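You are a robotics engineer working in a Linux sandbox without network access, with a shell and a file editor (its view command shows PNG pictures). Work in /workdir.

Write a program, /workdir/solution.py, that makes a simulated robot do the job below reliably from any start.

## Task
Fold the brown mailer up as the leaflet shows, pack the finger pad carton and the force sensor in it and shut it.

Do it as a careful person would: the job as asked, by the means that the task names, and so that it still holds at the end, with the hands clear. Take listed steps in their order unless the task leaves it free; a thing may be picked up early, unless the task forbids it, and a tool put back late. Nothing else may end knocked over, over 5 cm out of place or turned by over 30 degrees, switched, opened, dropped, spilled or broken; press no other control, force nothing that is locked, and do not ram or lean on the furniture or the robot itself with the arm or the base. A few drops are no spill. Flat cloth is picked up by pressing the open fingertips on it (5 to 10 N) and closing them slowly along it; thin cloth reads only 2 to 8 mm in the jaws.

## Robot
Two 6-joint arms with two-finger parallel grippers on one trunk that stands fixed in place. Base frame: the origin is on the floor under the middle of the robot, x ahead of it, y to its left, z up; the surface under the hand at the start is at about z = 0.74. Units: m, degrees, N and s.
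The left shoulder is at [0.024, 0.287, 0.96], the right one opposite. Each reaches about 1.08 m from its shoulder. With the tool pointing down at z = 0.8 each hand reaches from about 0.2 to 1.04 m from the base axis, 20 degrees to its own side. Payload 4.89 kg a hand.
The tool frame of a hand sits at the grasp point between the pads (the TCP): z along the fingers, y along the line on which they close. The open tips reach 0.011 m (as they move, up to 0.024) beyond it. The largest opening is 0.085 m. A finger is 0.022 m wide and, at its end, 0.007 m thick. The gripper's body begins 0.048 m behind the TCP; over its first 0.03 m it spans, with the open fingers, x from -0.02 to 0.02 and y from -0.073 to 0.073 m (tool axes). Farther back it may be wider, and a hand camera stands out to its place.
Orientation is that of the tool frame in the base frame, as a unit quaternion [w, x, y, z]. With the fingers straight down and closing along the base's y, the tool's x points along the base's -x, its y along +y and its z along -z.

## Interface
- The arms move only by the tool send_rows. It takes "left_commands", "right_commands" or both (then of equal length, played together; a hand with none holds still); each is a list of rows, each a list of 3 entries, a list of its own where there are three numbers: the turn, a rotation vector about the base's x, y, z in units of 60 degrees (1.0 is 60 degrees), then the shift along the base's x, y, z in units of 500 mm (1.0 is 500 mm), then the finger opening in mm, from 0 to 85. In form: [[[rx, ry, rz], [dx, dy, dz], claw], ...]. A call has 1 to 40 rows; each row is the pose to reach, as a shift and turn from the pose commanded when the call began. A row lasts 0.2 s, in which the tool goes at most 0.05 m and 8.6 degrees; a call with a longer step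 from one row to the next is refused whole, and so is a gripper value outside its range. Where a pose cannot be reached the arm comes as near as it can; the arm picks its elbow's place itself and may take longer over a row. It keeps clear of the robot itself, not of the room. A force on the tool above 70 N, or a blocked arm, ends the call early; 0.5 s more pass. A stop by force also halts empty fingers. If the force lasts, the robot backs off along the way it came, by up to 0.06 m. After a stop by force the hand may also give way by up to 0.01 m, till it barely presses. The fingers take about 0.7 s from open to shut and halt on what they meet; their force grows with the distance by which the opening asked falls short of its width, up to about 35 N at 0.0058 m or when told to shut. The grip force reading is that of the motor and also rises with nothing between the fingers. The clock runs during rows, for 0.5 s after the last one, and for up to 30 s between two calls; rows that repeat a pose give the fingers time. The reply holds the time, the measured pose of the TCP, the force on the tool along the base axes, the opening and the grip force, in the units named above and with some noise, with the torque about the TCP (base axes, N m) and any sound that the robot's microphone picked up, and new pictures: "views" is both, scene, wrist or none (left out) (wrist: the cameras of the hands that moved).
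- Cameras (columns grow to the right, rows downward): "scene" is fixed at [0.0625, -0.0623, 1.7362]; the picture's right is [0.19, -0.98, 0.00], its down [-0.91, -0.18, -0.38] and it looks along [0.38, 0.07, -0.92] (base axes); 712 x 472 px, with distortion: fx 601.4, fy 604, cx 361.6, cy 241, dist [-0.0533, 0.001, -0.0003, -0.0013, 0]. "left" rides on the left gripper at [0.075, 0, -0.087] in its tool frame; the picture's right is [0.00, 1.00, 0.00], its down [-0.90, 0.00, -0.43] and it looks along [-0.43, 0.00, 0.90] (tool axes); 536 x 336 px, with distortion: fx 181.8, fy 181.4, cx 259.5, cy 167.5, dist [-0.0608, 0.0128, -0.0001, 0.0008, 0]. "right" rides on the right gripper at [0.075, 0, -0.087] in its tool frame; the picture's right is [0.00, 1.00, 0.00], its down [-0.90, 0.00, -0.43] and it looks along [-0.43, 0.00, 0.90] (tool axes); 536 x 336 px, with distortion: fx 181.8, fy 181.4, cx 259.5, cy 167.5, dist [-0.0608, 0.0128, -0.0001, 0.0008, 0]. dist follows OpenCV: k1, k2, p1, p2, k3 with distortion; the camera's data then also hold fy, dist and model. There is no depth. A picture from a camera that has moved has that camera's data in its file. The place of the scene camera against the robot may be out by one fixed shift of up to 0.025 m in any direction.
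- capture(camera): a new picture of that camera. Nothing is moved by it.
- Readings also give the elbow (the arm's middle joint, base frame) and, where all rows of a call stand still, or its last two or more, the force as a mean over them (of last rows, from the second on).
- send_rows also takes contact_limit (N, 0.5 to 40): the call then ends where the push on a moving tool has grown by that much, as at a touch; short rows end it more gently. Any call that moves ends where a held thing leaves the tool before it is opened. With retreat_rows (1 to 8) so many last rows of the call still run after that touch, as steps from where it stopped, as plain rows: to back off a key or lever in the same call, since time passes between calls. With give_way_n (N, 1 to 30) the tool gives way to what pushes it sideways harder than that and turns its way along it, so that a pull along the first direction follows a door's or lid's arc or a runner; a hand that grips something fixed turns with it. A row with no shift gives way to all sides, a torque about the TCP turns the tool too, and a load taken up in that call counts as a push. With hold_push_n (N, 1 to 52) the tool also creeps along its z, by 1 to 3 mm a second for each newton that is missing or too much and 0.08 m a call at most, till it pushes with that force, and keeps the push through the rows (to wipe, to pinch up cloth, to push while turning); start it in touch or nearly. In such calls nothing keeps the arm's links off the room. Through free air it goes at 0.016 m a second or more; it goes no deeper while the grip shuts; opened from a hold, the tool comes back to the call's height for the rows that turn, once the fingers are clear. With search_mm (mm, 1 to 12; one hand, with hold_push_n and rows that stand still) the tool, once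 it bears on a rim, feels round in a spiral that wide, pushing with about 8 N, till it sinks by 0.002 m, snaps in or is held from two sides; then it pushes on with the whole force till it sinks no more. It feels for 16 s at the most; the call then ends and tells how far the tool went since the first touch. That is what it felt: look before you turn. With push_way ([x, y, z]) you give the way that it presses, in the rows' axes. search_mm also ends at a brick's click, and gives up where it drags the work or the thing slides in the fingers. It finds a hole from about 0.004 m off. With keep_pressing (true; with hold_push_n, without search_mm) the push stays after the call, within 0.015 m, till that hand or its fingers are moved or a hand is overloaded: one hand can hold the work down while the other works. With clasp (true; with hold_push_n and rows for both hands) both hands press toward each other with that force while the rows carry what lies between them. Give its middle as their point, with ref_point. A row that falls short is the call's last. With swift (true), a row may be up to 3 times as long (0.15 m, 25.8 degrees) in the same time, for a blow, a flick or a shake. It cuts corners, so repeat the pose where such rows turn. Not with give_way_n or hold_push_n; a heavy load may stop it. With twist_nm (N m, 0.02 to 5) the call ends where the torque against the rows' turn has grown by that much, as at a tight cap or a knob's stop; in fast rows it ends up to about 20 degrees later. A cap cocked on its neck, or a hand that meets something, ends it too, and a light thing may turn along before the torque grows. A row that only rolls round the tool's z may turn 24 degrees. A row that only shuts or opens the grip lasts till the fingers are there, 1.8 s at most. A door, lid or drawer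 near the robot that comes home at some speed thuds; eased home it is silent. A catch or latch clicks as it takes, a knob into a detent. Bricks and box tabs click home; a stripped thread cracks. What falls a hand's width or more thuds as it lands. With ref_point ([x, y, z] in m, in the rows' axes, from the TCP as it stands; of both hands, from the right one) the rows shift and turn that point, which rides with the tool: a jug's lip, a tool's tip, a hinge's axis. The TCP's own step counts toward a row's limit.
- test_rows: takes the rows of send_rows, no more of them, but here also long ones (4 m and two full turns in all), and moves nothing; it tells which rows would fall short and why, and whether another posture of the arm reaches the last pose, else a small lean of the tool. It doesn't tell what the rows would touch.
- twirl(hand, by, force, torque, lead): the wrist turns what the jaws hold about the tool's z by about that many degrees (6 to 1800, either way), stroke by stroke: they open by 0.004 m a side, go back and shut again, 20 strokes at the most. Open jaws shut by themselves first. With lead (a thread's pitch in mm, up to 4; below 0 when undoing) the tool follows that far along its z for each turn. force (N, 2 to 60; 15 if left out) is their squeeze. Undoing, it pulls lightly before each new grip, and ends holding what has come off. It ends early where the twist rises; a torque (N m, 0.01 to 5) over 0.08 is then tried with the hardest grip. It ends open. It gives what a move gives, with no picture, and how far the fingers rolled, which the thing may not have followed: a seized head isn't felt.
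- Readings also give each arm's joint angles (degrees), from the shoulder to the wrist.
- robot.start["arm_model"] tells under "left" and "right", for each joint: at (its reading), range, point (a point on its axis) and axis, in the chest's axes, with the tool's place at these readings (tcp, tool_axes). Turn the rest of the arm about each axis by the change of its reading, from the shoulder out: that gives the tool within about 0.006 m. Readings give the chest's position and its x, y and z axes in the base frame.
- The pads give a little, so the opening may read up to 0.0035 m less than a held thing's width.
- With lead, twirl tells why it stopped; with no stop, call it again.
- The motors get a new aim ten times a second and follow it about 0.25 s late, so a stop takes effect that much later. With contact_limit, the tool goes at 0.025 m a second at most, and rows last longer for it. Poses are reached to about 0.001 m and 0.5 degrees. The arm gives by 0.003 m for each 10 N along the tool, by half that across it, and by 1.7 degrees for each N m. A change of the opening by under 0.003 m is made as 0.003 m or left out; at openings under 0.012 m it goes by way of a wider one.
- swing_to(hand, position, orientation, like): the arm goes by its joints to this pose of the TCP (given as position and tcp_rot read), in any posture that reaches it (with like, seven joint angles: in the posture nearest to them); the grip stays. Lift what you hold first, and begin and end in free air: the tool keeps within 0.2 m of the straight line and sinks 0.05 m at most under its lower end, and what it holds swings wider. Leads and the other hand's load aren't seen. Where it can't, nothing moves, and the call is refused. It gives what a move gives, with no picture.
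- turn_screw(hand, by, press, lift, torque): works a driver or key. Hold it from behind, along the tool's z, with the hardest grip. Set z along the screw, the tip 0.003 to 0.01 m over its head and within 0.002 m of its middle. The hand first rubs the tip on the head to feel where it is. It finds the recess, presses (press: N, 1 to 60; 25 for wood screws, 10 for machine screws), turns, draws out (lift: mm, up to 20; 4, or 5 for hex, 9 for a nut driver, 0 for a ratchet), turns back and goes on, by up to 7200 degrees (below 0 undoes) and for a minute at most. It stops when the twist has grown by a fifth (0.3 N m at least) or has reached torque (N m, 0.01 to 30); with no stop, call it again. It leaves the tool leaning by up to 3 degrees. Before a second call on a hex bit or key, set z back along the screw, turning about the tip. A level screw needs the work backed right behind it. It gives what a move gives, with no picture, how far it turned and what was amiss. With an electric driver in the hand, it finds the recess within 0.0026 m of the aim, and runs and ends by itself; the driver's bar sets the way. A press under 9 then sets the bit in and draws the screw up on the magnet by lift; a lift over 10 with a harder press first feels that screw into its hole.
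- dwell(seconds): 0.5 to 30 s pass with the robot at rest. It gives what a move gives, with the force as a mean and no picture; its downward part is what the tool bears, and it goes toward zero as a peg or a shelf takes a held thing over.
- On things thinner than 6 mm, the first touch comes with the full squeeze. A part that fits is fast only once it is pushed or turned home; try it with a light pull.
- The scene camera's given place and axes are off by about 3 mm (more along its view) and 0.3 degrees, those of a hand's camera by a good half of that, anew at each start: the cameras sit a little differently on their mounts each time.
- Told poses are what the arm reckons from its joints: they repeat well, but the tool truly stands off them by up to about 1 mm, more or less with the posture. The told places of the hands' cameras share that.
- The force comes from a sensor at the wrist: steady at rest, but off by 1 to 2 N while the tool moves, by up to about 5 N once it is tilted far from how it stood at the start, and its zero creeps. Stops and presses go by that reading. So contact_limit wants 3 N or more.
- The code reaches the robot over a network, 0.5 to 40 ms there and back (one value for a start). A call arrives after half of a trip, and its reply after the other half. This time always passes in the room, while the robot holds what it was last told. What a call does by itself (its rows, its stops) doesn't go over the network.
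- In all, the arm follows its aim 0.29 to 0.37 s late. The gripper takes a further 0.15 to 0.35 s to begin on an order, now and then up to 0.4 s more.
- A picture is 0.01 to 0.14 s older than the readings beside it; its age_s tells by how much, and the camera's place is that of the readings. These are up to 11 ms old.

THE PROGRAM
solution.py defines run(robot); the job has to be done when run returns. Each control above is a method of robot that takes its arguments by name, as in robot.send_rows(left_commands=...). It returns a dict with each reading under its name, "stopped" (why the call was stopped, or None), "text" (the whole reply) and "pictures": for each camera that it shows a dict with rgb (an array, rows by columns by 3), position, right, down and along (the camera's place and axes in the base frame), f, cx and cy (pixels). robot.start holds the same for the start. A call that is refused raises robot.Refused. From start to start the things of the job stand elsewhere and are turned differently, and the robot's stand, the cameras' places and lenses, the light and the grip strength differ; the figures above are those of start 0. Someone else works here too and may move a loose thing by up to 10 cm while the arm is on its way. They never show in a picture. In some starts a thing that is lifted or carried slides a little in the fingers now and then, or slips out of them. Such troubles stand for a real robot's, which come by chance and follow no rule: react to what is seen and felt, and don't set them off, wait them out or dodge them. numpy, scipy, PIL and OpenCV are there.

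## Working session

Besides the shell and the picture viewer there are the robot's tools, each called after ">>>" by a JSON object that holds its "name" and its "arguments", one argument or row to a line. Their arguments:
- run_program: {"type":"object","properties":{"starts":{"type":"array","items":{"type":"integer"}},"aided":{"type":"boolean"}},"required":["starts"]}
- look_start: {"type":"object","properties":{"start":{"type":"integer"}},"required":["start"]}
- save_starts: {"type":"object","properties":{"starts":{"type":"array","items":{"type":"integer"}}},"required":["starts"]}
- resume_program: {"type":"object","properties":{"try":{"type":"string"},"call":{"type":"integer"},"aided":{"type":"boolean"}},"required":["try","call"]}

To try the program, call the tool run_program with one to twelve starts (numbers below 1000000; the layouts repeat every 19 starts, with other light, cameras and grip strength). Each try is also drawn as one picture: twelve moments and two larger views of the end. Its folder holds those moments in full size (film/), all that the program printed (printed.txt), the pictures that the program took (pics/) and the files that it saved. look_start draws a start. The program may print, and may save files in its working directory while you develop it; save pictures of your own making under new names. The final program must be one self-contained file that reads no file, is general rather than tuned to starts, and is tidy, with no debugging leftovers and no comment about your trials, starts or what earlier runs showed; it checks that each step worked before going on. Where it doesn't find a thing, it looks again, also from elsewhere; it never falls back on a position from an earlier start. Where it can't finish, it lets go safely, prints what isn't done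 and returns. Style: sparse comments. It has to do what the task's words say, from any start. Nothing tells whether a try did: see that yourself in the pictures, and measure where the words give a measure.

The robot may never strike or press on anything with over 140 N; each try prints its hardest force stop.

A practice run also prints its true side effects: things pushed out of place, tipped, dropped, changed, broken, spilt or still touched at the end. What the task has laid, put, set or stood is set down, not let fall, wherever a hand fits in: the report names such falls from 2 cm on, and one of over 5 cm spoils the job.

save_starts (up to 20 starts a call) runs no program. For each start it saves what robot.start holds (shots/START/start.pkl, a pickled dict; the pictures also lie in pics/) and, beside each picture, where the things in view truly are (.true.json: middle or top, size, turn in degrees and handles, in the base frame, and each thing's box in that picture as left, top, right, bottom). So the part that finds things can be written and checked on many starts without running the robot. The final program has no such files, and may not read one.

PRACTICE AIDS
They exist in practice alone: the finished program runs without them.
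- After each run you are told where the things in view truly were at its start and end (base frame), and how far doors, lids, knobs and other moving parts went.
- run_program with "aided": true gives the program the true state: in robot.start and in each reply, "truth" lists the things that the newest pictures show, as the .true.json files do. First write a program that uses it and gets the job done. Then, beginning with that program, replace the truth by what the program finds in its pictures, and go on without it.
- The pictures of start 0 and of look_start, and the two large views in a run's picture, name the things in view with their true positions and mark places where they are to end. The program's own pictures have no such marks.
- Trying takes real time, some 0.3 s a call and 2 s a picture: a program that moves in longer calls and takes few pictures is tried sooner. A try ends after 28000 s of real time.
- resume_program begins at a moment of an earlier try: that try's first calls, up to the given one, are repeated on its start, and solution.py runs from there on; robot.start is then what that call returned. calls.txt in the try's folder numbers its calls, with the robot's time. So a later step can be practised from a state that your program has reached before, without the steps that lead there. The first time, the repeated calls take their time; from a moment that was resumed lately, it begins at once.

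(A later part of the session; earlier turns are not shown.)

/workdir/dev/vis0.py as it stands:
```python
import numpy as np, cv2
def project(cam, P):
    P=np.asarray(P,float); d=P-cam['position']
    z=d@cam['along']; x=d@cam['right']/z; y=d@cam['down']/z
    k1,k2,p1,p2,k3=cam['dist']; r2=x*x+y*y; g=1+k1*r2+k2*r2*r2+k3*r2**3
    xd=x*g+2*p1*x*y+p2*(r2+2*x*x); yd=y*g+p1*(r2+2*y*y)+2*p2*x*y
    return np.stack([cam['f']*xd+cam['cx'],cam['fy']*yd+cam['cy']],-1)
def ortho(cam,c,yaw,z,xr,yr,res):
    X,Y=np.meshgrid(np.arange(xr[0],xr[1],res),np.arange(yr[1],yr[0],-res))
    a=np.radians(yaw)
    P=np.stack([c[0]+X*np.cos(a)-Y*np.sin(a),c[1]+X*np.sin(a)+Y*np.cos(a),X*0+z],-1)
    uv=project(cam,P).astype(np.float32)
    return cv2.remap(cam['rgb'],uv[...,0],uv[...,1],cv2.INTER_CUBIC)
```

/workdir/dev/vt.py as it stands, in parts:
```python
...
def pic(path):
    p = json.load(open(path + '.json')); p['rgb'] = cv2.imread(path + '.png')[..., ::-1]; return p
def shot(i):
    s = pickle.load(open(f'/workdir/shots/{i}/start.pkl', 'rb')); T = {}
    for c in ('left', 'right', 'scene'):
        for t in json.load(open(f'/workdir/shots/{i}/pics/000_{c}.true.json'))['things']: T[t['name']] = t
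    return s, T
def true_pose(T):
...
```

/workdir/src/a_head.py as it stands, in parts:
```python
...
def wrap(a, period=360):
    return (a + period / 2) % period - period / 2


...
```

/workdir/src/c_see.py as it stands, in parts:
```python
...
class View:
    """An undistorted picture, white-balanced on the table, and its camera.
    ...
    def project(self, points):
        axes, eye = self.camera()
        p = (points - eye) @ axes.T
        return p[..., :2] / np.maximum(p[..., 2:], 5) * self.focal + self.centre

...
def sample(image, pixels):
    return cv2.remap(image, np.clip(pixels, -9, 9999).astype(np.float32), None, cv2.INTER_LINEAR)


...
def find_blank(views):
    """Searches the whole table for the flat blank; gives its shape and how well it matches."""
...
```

View /workdir/v/a.png

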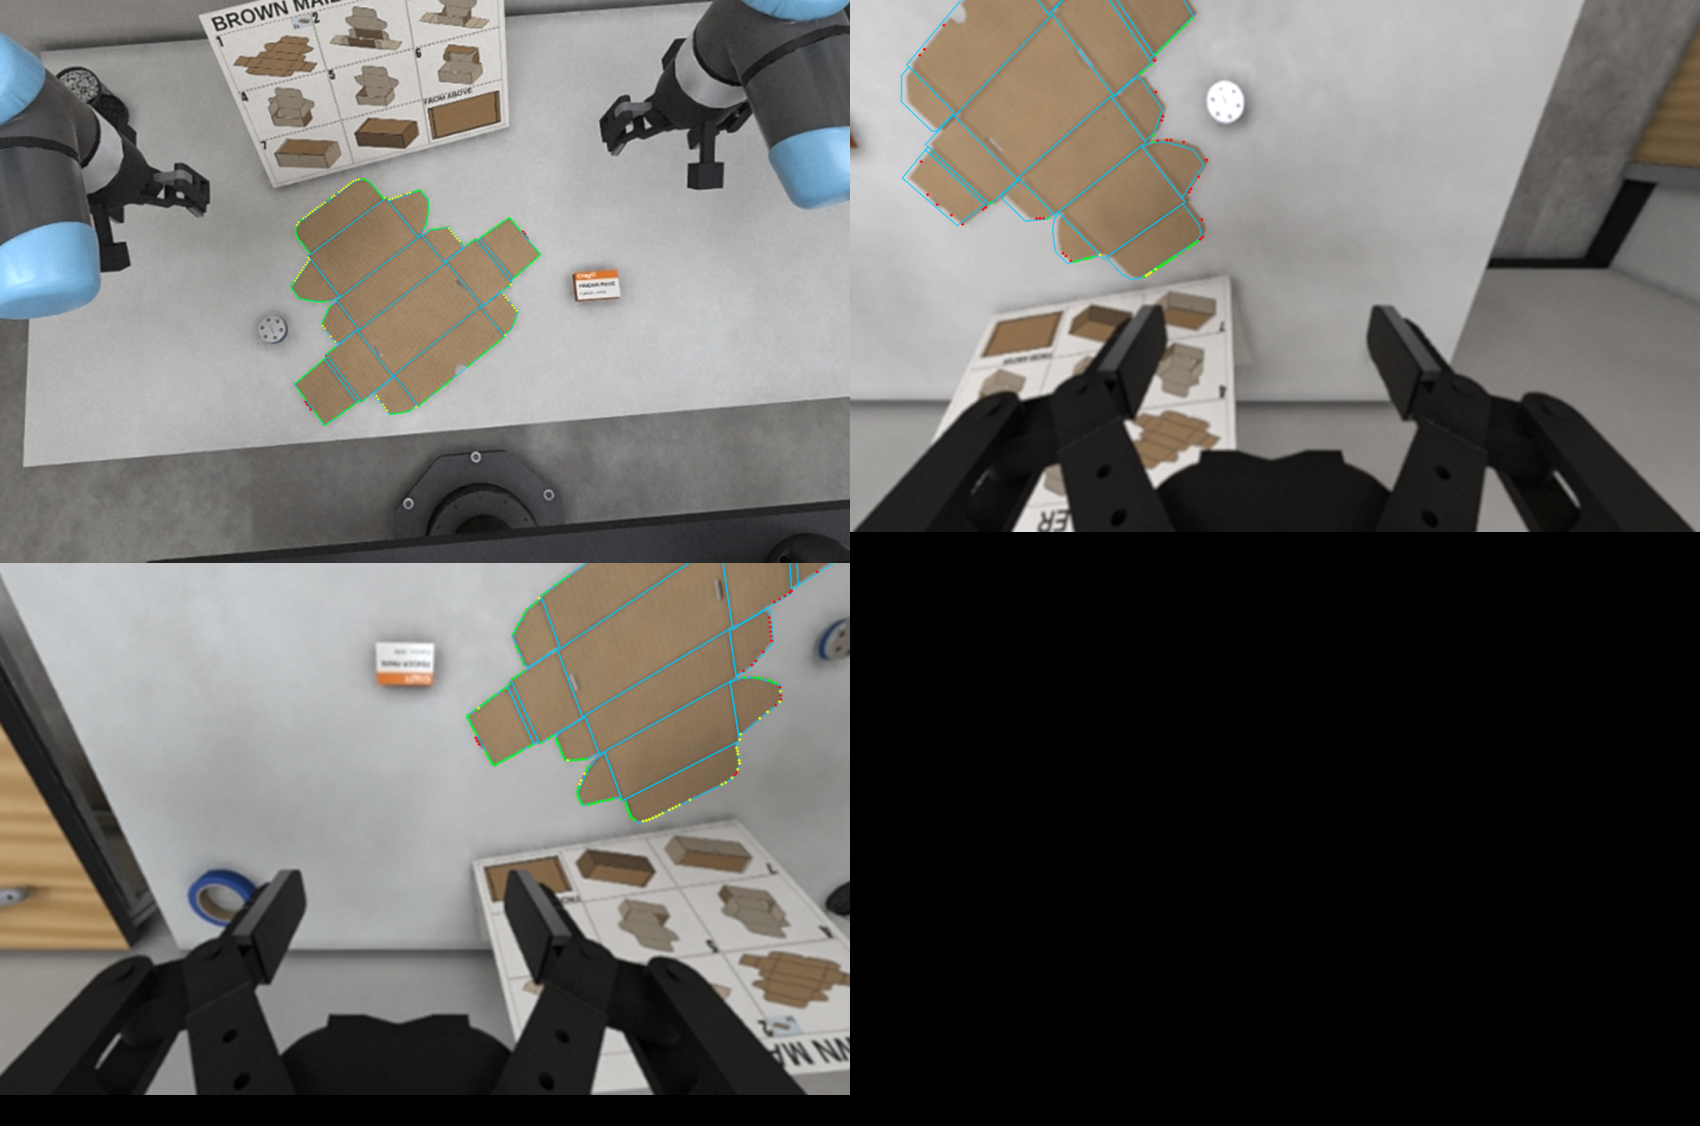

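```bash
cd /workdir; cat > /tmp/t3.py <<'E'
exec(open('/workdir/dev/vt.py').read())
from vis0 import ortho
tiles=[]
for f,c,yaw in (('runs/033_start7/pics/246_right',(.414,-.037),-90),('runs/033_start7/pics/246_right',(.415,.047),-90)):
    p=pic(f); p={k:(np.array(v) if isinstance(v,(list,tuple)) else v) for k,v in p.items()}
    im=ortho(p,c,yaw,.761,(-.05,.0499),(-.05,.0499),.000125)[...,::-1].copy()
    for k in range(0,800,80): cv2.line(im,(k,0),(k,15),(0,255,0),1); cv2.line(im,(0,k),(15,k),(0,255,0),1)
    tiles.append(im)
cv2.imwrite('v/a.png',np.clip(np.hstack(tiles)*1.5,0,255))
E
PYTHONPATH=dev python3 /tmp/t3.py
```

```text
Traceback (most recent call last):
  File "/tmp/t3.py", line 1, in <module>
    exec(open('/workdir/dev/vt.py').read())
    ~~~~^^^^^^^^^^^^^^^^^^^^^^^^^^^^^^^^^^^
  File "<string>", line 1, in <module>
ModuleNotFoundError: No module named 'cv2'
```

View /workdir/v/a.png

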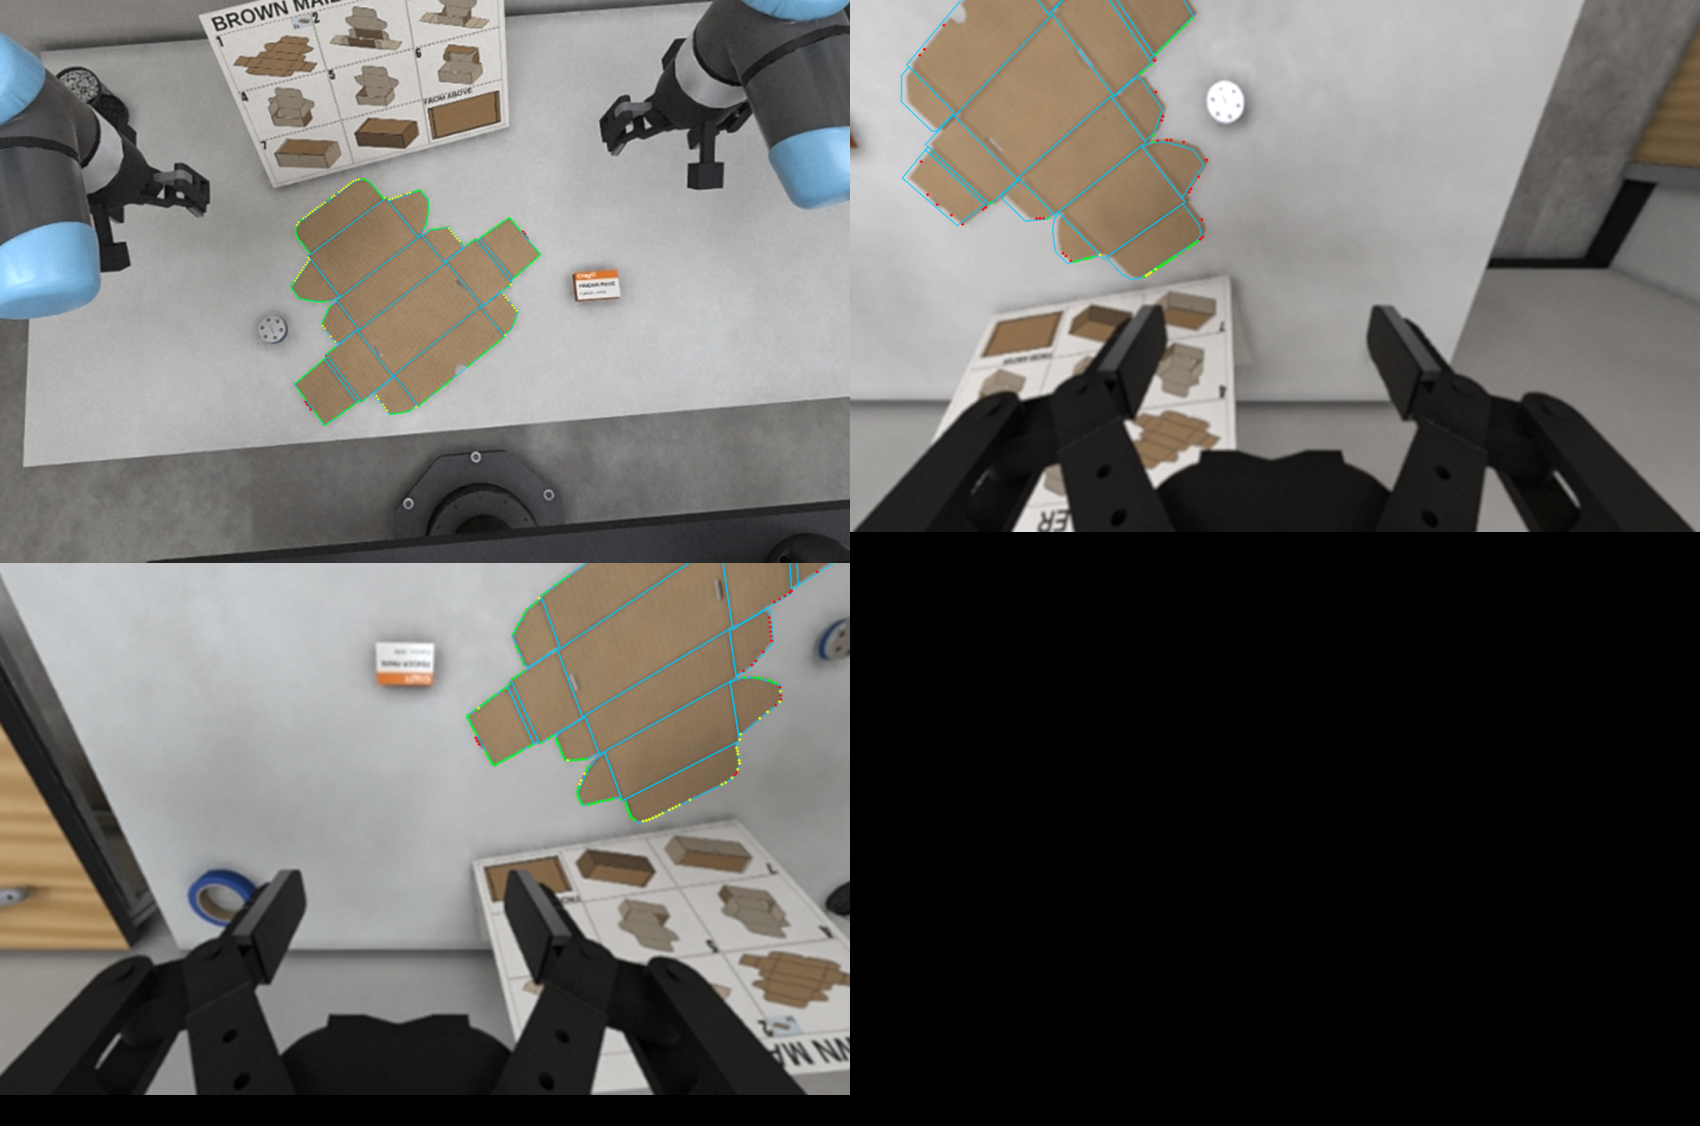

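```bash
cd /workdir; sed -i '1a sys.path.insert(0,"/workdir/dev")' /tmp/t3.py; python3 /tmp/t3.py && python3 -c "
import cv2
i=cv2.imread('v/a.png'); cv2.imwrite('v/a.png',cv2.resize(i,None,fx=.6,fy=.6,interpolation=cv2.INTER_AREA))"
```

```text
[ WARN:0@0.392] global loadsave.cpp:1063 imwrite_ Unsupported depth image for selected encoder is fallbacked to CV_8U.
```

View /workdir/v/a.png

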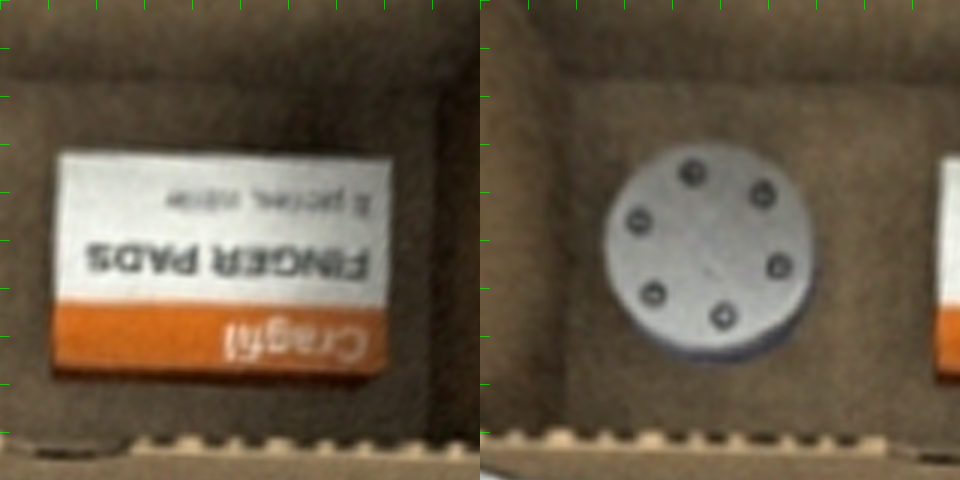

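```bash
cd /workdir; cat > src/d_items.py <<'E'
# ---------------------------------------------------------------- the two items

ITEM_HEIGHT = 18
HOLE_RING = 15.3
CARTON = vec(70, 45)
STRIPE = 13.5


def find_sensor(views, corner, size, floor=0):
    """The ring of six holes on the sensor's top: its x, y and yaw, and how clear it is."""
    step = 1. if max(size) < 300 else 2.
    total = 0
    for view in views:
        plan = view.plan(view.rgb[..., 1], corner, size, floor + ITEM_HEIGHT, step)
        level = np.log(cv2.GaussianBlur(plan, (0, 0), 1.2 / step) + .05)
        disc = cv2.getStructuringElement(cv2.MORPH_ELLIPSE, (int(5 / step) * 2 + 1,) * 2)
        top = cv2.morphologyEx(level, cv2.MORPH_CLOSE, disc)
        dark = np.minimum(top - level, .4) * (top > -.9)
        grey = view.plan(1 - view.brown, corner, size, floor + ITEM_HEIGHT, step)
        scores = []
        for phase in range(0, 60, 6):
            ring = np.array([shifted(dark, HOLE_RING / step * vec(cos(a), sin(a)))
                             for a in range(phase, phase + 360, 30)])
            scores.append(ring[::2].mean(0) - ring[::2].std(0) - ring[1::2].mean(0) - ring[1::2].std(0))
        total = total + np.maximum(np.max(scores, 0) - .01, 0) * cv2.blur(grey, (int(20 / step),) * 2)
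    _, clear, _, (column, row) = cv2.minMaxLoc(cv2.GaussianBlur(total, (0, 0), 1 / step))
    return vec(*(corner + vec(row, column) * step), 0), clear / .025


def shifted(image, by):
    move = np.array([[1, 0, -by[1]], [0, 1, -by[0]]])
    return cv2.warpAffine(image, move, image.shape[::-1])


def find_carton(views, corner, size, floor=0):
    """The carton by its orange stripe and its edges: its x, y and yaw, and how clear it is."""
    z, step = floor + ITEM_HEIGHT, 2.
    best = (vec(0, 0, 0), 0)
    for view in views:
        orange = orangeness(view)
        plan = view.plan(orange, corner, size, z, step)
        _, weight, _, (column, row) = cv2.minMaxLoc(cv2.GaussianBlur(plan, (0, 0), 8 / step))
        if weight < .15:
            continue
        middle = corner + vec(row, column) * step
        dx, dy, yaw = np.meshgrid(np.arange(-48, 49, 4), np.arange(-48, 49, 4), np.arange(0, 360, 10))
        poses = np.stack([middle[0] + dx, middle[1] + dy, yaw], -1).reshape(-1, 3)
        scores = carton_match(view, orange, poses, z, 4)
        for pose in poses[np.argsort(-scores)[:12]]:
            for fine in (2, 2, 1, 1, .5, .25):
                near = pose + np.mgrid[-1:2, -1:2, -1:2].reshape(3, -1).T * vec(1, 1, 2) * fine
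                scores = carton_match(view, orange, near, z, max(fine, 1.5))
                pose = near[scores.argmax()]
            if scores.max() > best[1]:
                best = (pose, scores.max())
    return best


def orangeness(view):
    r, g, _ = np.moveaxis(view.rgb + .03, 2, 0)
    return np.clip((np.log(r / g) - .22 + .2 * np.log(np.clip(r, .3, 1))) / .15, 0, 1) * (r > .3)


def carton_match(view, orange, poses, z, gap):
    def at(image, points):
        points = np.array(points, float)
        c, s = cos(poses[:, 2:]), sin(poses[:, 2:])
        x = poses[:, :1] + c * points[:, 0] - s * points[:, 1]
        y = poses[:, 1:2] + s * points[:, 0] + c * points[:, 1]
        return sample(image, view.project(np.stack([x, y, np.full_like(x, TABLE + z)], -1)))

    length, width = CARTON / 2
    line = width - STRIPE
    along, across = np.linspace(-31, 31, 8), np.linspace(-19, 19, 6)
    stripe = at(orange, [(x, y) for x in along for y in (line + 2.5, width - 2.5)]).mean(1)
    white = at(np.maximum(orange, view.brown), [(x, y) for x in along for y in (line - 3, -6, 3 - width)]).mean(1)
    text = at(view.blue, [(x, 0) for x in np.linspace(-27, 27, 12)]).mean(1)
    paper = at(view.blue, [(x, y) for x in along for y in (6, -6.5, -19)]).mean(1)
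    edges = []
    for points, way in ([[(x, y) for x in along], (0, gap)] for y in (width, line, -width)):
        edges.append((np.array(points), np.array(way)))
    for points, way in ([[(x, y) for y in across], (gap, 0)] for x in (length, -length)):
        edges.append((np.array(points), np.array(way)))
    contrast = sum(np.sqrt(np.abs(at(view.rgb, points + way) - at(view.rgb, points - way)).mean((1, 2)))
                   for points, way in edges)
    return (stripe - white) * (contrast + 2 * np.clip(paper - text, 0, .2))


E
cat > /tmp/t4.py <<'E'
exec(open('/workdir/dev/vt.py').read())
for i in range(19):
    s,T=shot(i); tp=true_pose(T)
    fix={c:np.zeros(6) for c in ('scene','left','right')}
    V={c:View(s['pictures'][c],fix[c]) for c in fix}
    sh,q=find_blank([V['scene']]); sh,a,d=fit([V['scene']],sh,dict(x=30,y=30,yaw=5))
    sh,a,d=fit([V['left'],V['right']],sh,dict(x=30,y=30,yaw=5),reaches=(20,12,8,5))
    sh,a,d=fit(list(V.values()),tp,dict(x=.1,y=.1,yaw=.1),[(fix['scene'],[.4]*3+[15]*3),(fix['left'],[.2]*3+[2]*3),(fix['right'],[.2]*3+[2]*3)],reaches=(20,12,8,5,3,2,2))
    out=[i,round(a,2)]; t0=time.time()
    for f,n in ((find_sensor,'force sensor'),(find_carton,'finger pad carton')):
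        tr=np.r_[np.array(T[n]['centre'][:2])*1000,T[n]['yaw']]
        for vs in ([V['scene']],[V['left' if f is find_sensor else 'right']],list(V.values())):
            p,c=f(vs,vec(200,-650),(560,1300)); e=p-tr; e[2]=wrap(e[2],180)
            out+=[f"{np.round(e[:2 if f is find_sensor else 3],1)} {c:.1f}"]
        out+=['|']
    print(*out,round(time.time()-t0,1))
E
python3 /tmp/t4.py
```

```text
0 0.79 [1. 1.] 12.8 [ 175. -513.] 0.9 [1. 1.] 12.8 | [ 0.  -1.   0.5] 3.2 [ 0.2  0.2 -1.5] 1.0 [ 0.  -1.   0.5] 3.2 | 3.1
1 0.81 [-1.  0.] 6.8 [-1.  0.] 8.1 [-1.  0.] 18.9 | [ 1.2 -1.   0. ] 2.6 [ 0.2 -0.5 -1. ] 2.0 [ 1.2 -1.   0. ] 2.6 | 2.2
2 0.78 [0. 0.] 7.2 [0. 0.] 1.4 [0. 0.] 8.6 | [-0.5 -0.2 -0.5] 2.4 [-0.8  0.8 -0.5] 2.9 [-0.8  0.8 -0.5] 2.9 | 1.8
3 0.76 [ 0. -1.] 8.4 [ 0. -1.] 10.4 [ 0. -1.] 21.2 | [ 0.5 -1.2  0.5] 2.7 [-0.5 -0.5  0.5] 1.5 [ 0.5 -1.2  0.5] 2.7 | 1.8
4 0.78 [0. 0.] 12.0 [0. 0.] 4.3 [0. 0.] 16.3 | [ 0.2 -0.5  0. ] 2.6 [ 0.  -1.2 -0.5] 2.2 [ 0.2 -0.5  0. ] 2.6 | 2.2
5 0.79 [1. 1.] 6.7 [ 1. -1.] 9.8 [1. 1.] 15.5 | [-0.2  0.5  0. ] 1.8 [-466.  257.  -87.] 0.0 [-0.2  0.5  0. ] 1.8 | 1.2
6 0.79 [1. 0.] 9.6 [1. 0.] 4.4 [1. 0.] 14.0 | [-0.2  0.2 -0.5] 2.7 [0. 0. 0.] 2.1 [-0.2  0.2 -0.5] 2.7 | 1.9
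7 0.76 [0. 1.] 7.1 [ 0. -1.] 3.9 [0. 1.] 16.8 | [-0.2 -0.2  0. ] 2.5 [-0.5  0.  -0.5] 2.0 [-0.2 -0.2  0. ] 2.5 | 1.8
8 0.76 [1. 0.] 11.2 [ 145. -222.] 0.0 [1. 0.] 11.2 | [0.2 0.8 0.5] 3.1 [ 19.5 -40.5  -0.5] 0.9 [0.2 0.8 0.5] 3.1 | 1.9
9 0.76 [ 0. -1.] 7.7 [ 0. -1.] 6.8 [ 0. -1.] 14.5 | [ 0.5 -0.2  0.5] 2.9 [0.  0.5 0. ] 2.3 [ 0.5 -0.2  0.5] 2.9 | 2.3
10 0.82 [1. 2.] 7.4 [ 267. -224.] 0.0 [1. 2.] 7.4 | [-0.5 -0.2  0.5] 2.4 [-0.5  0.5  0. ] 2.5 [-0.5  0.5  0. ] 2.5 | 1.9
11 0.72 [1. 0.] 3.0 [1. 2.] 3.5 [1. 2.] 6.5 | [-0.2 -1.5  1. ] 1.7 [-0.2  0.2  0.5] 2.3 [-0.2  0.2  0.5] 2.3 | 2.2
12 0.83 [0. 1.] 6.6 [0. 1.] 7.7 [0. 1.] 16.8 | [-0.2 -0.2  0. ] 2.5 [0.  0.2 0. ] 2.0 [-0.2 -0.2  0. ] 2.5 | 2.2
13 0.74 [0. 0.] 6.2 [22.  8.] 0.0 [0. 2.] 9.7 | [-0.8 -0.8  0. ] 2.1 [ 0.2 -0.2  0.5] 1.9 [-0.8 -0.8  0. ] 2.1 | 2.1
14 0.79 [0. 0.] 8.2 [0. 0.] 5.3 [0. 0.] 13.5 | [ 0.5 -0.2  0.5] 2.8 [-0.2  0.8  1. ] 2.0 [ 0.5 -0.2  0.5] 2.8 | 2.2
15 0.79 [0. 0.] 7.0 [0. 0.] 8.6 [0. 0.] 20.6 | [-0.5 -0.5  0. ] 2.4 [-0.2 -1.2  0. ] 2.0 [-0.5 -0.5  0. ] 2.4 | 2.2
16 0.76 [0. 1.] 9.9 [0. 1.] 6.7 [0. 1.] 16.6 | [ 0.2  0.5 -0.5] 2.8 [ 52.  -25.8  -3. ] 0.5 [ 0.2  0.5 -0.5] 2.8 | 1.9
17 0.83 [-1.  0.] 6.9 [355. -94.] 0.4 [-1.  0.] 6.9 | [ 0.2 -0.2 -0.5] 2.0 [-345.  324.  -14.] 0.0 [ 0.2 -0.2 -0.5] 2.0 | 1.3
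18 0.82 [1. 1.] 10.2 [ 1. -1.] 9.5 [1. 1.] 18.5 | [ 0.5 -0.8  1. ] 2.0 [-0.2 -0.2  0.5] 2.3 [-0.2 -0.2  0.5] 2.3 | 1.8
```

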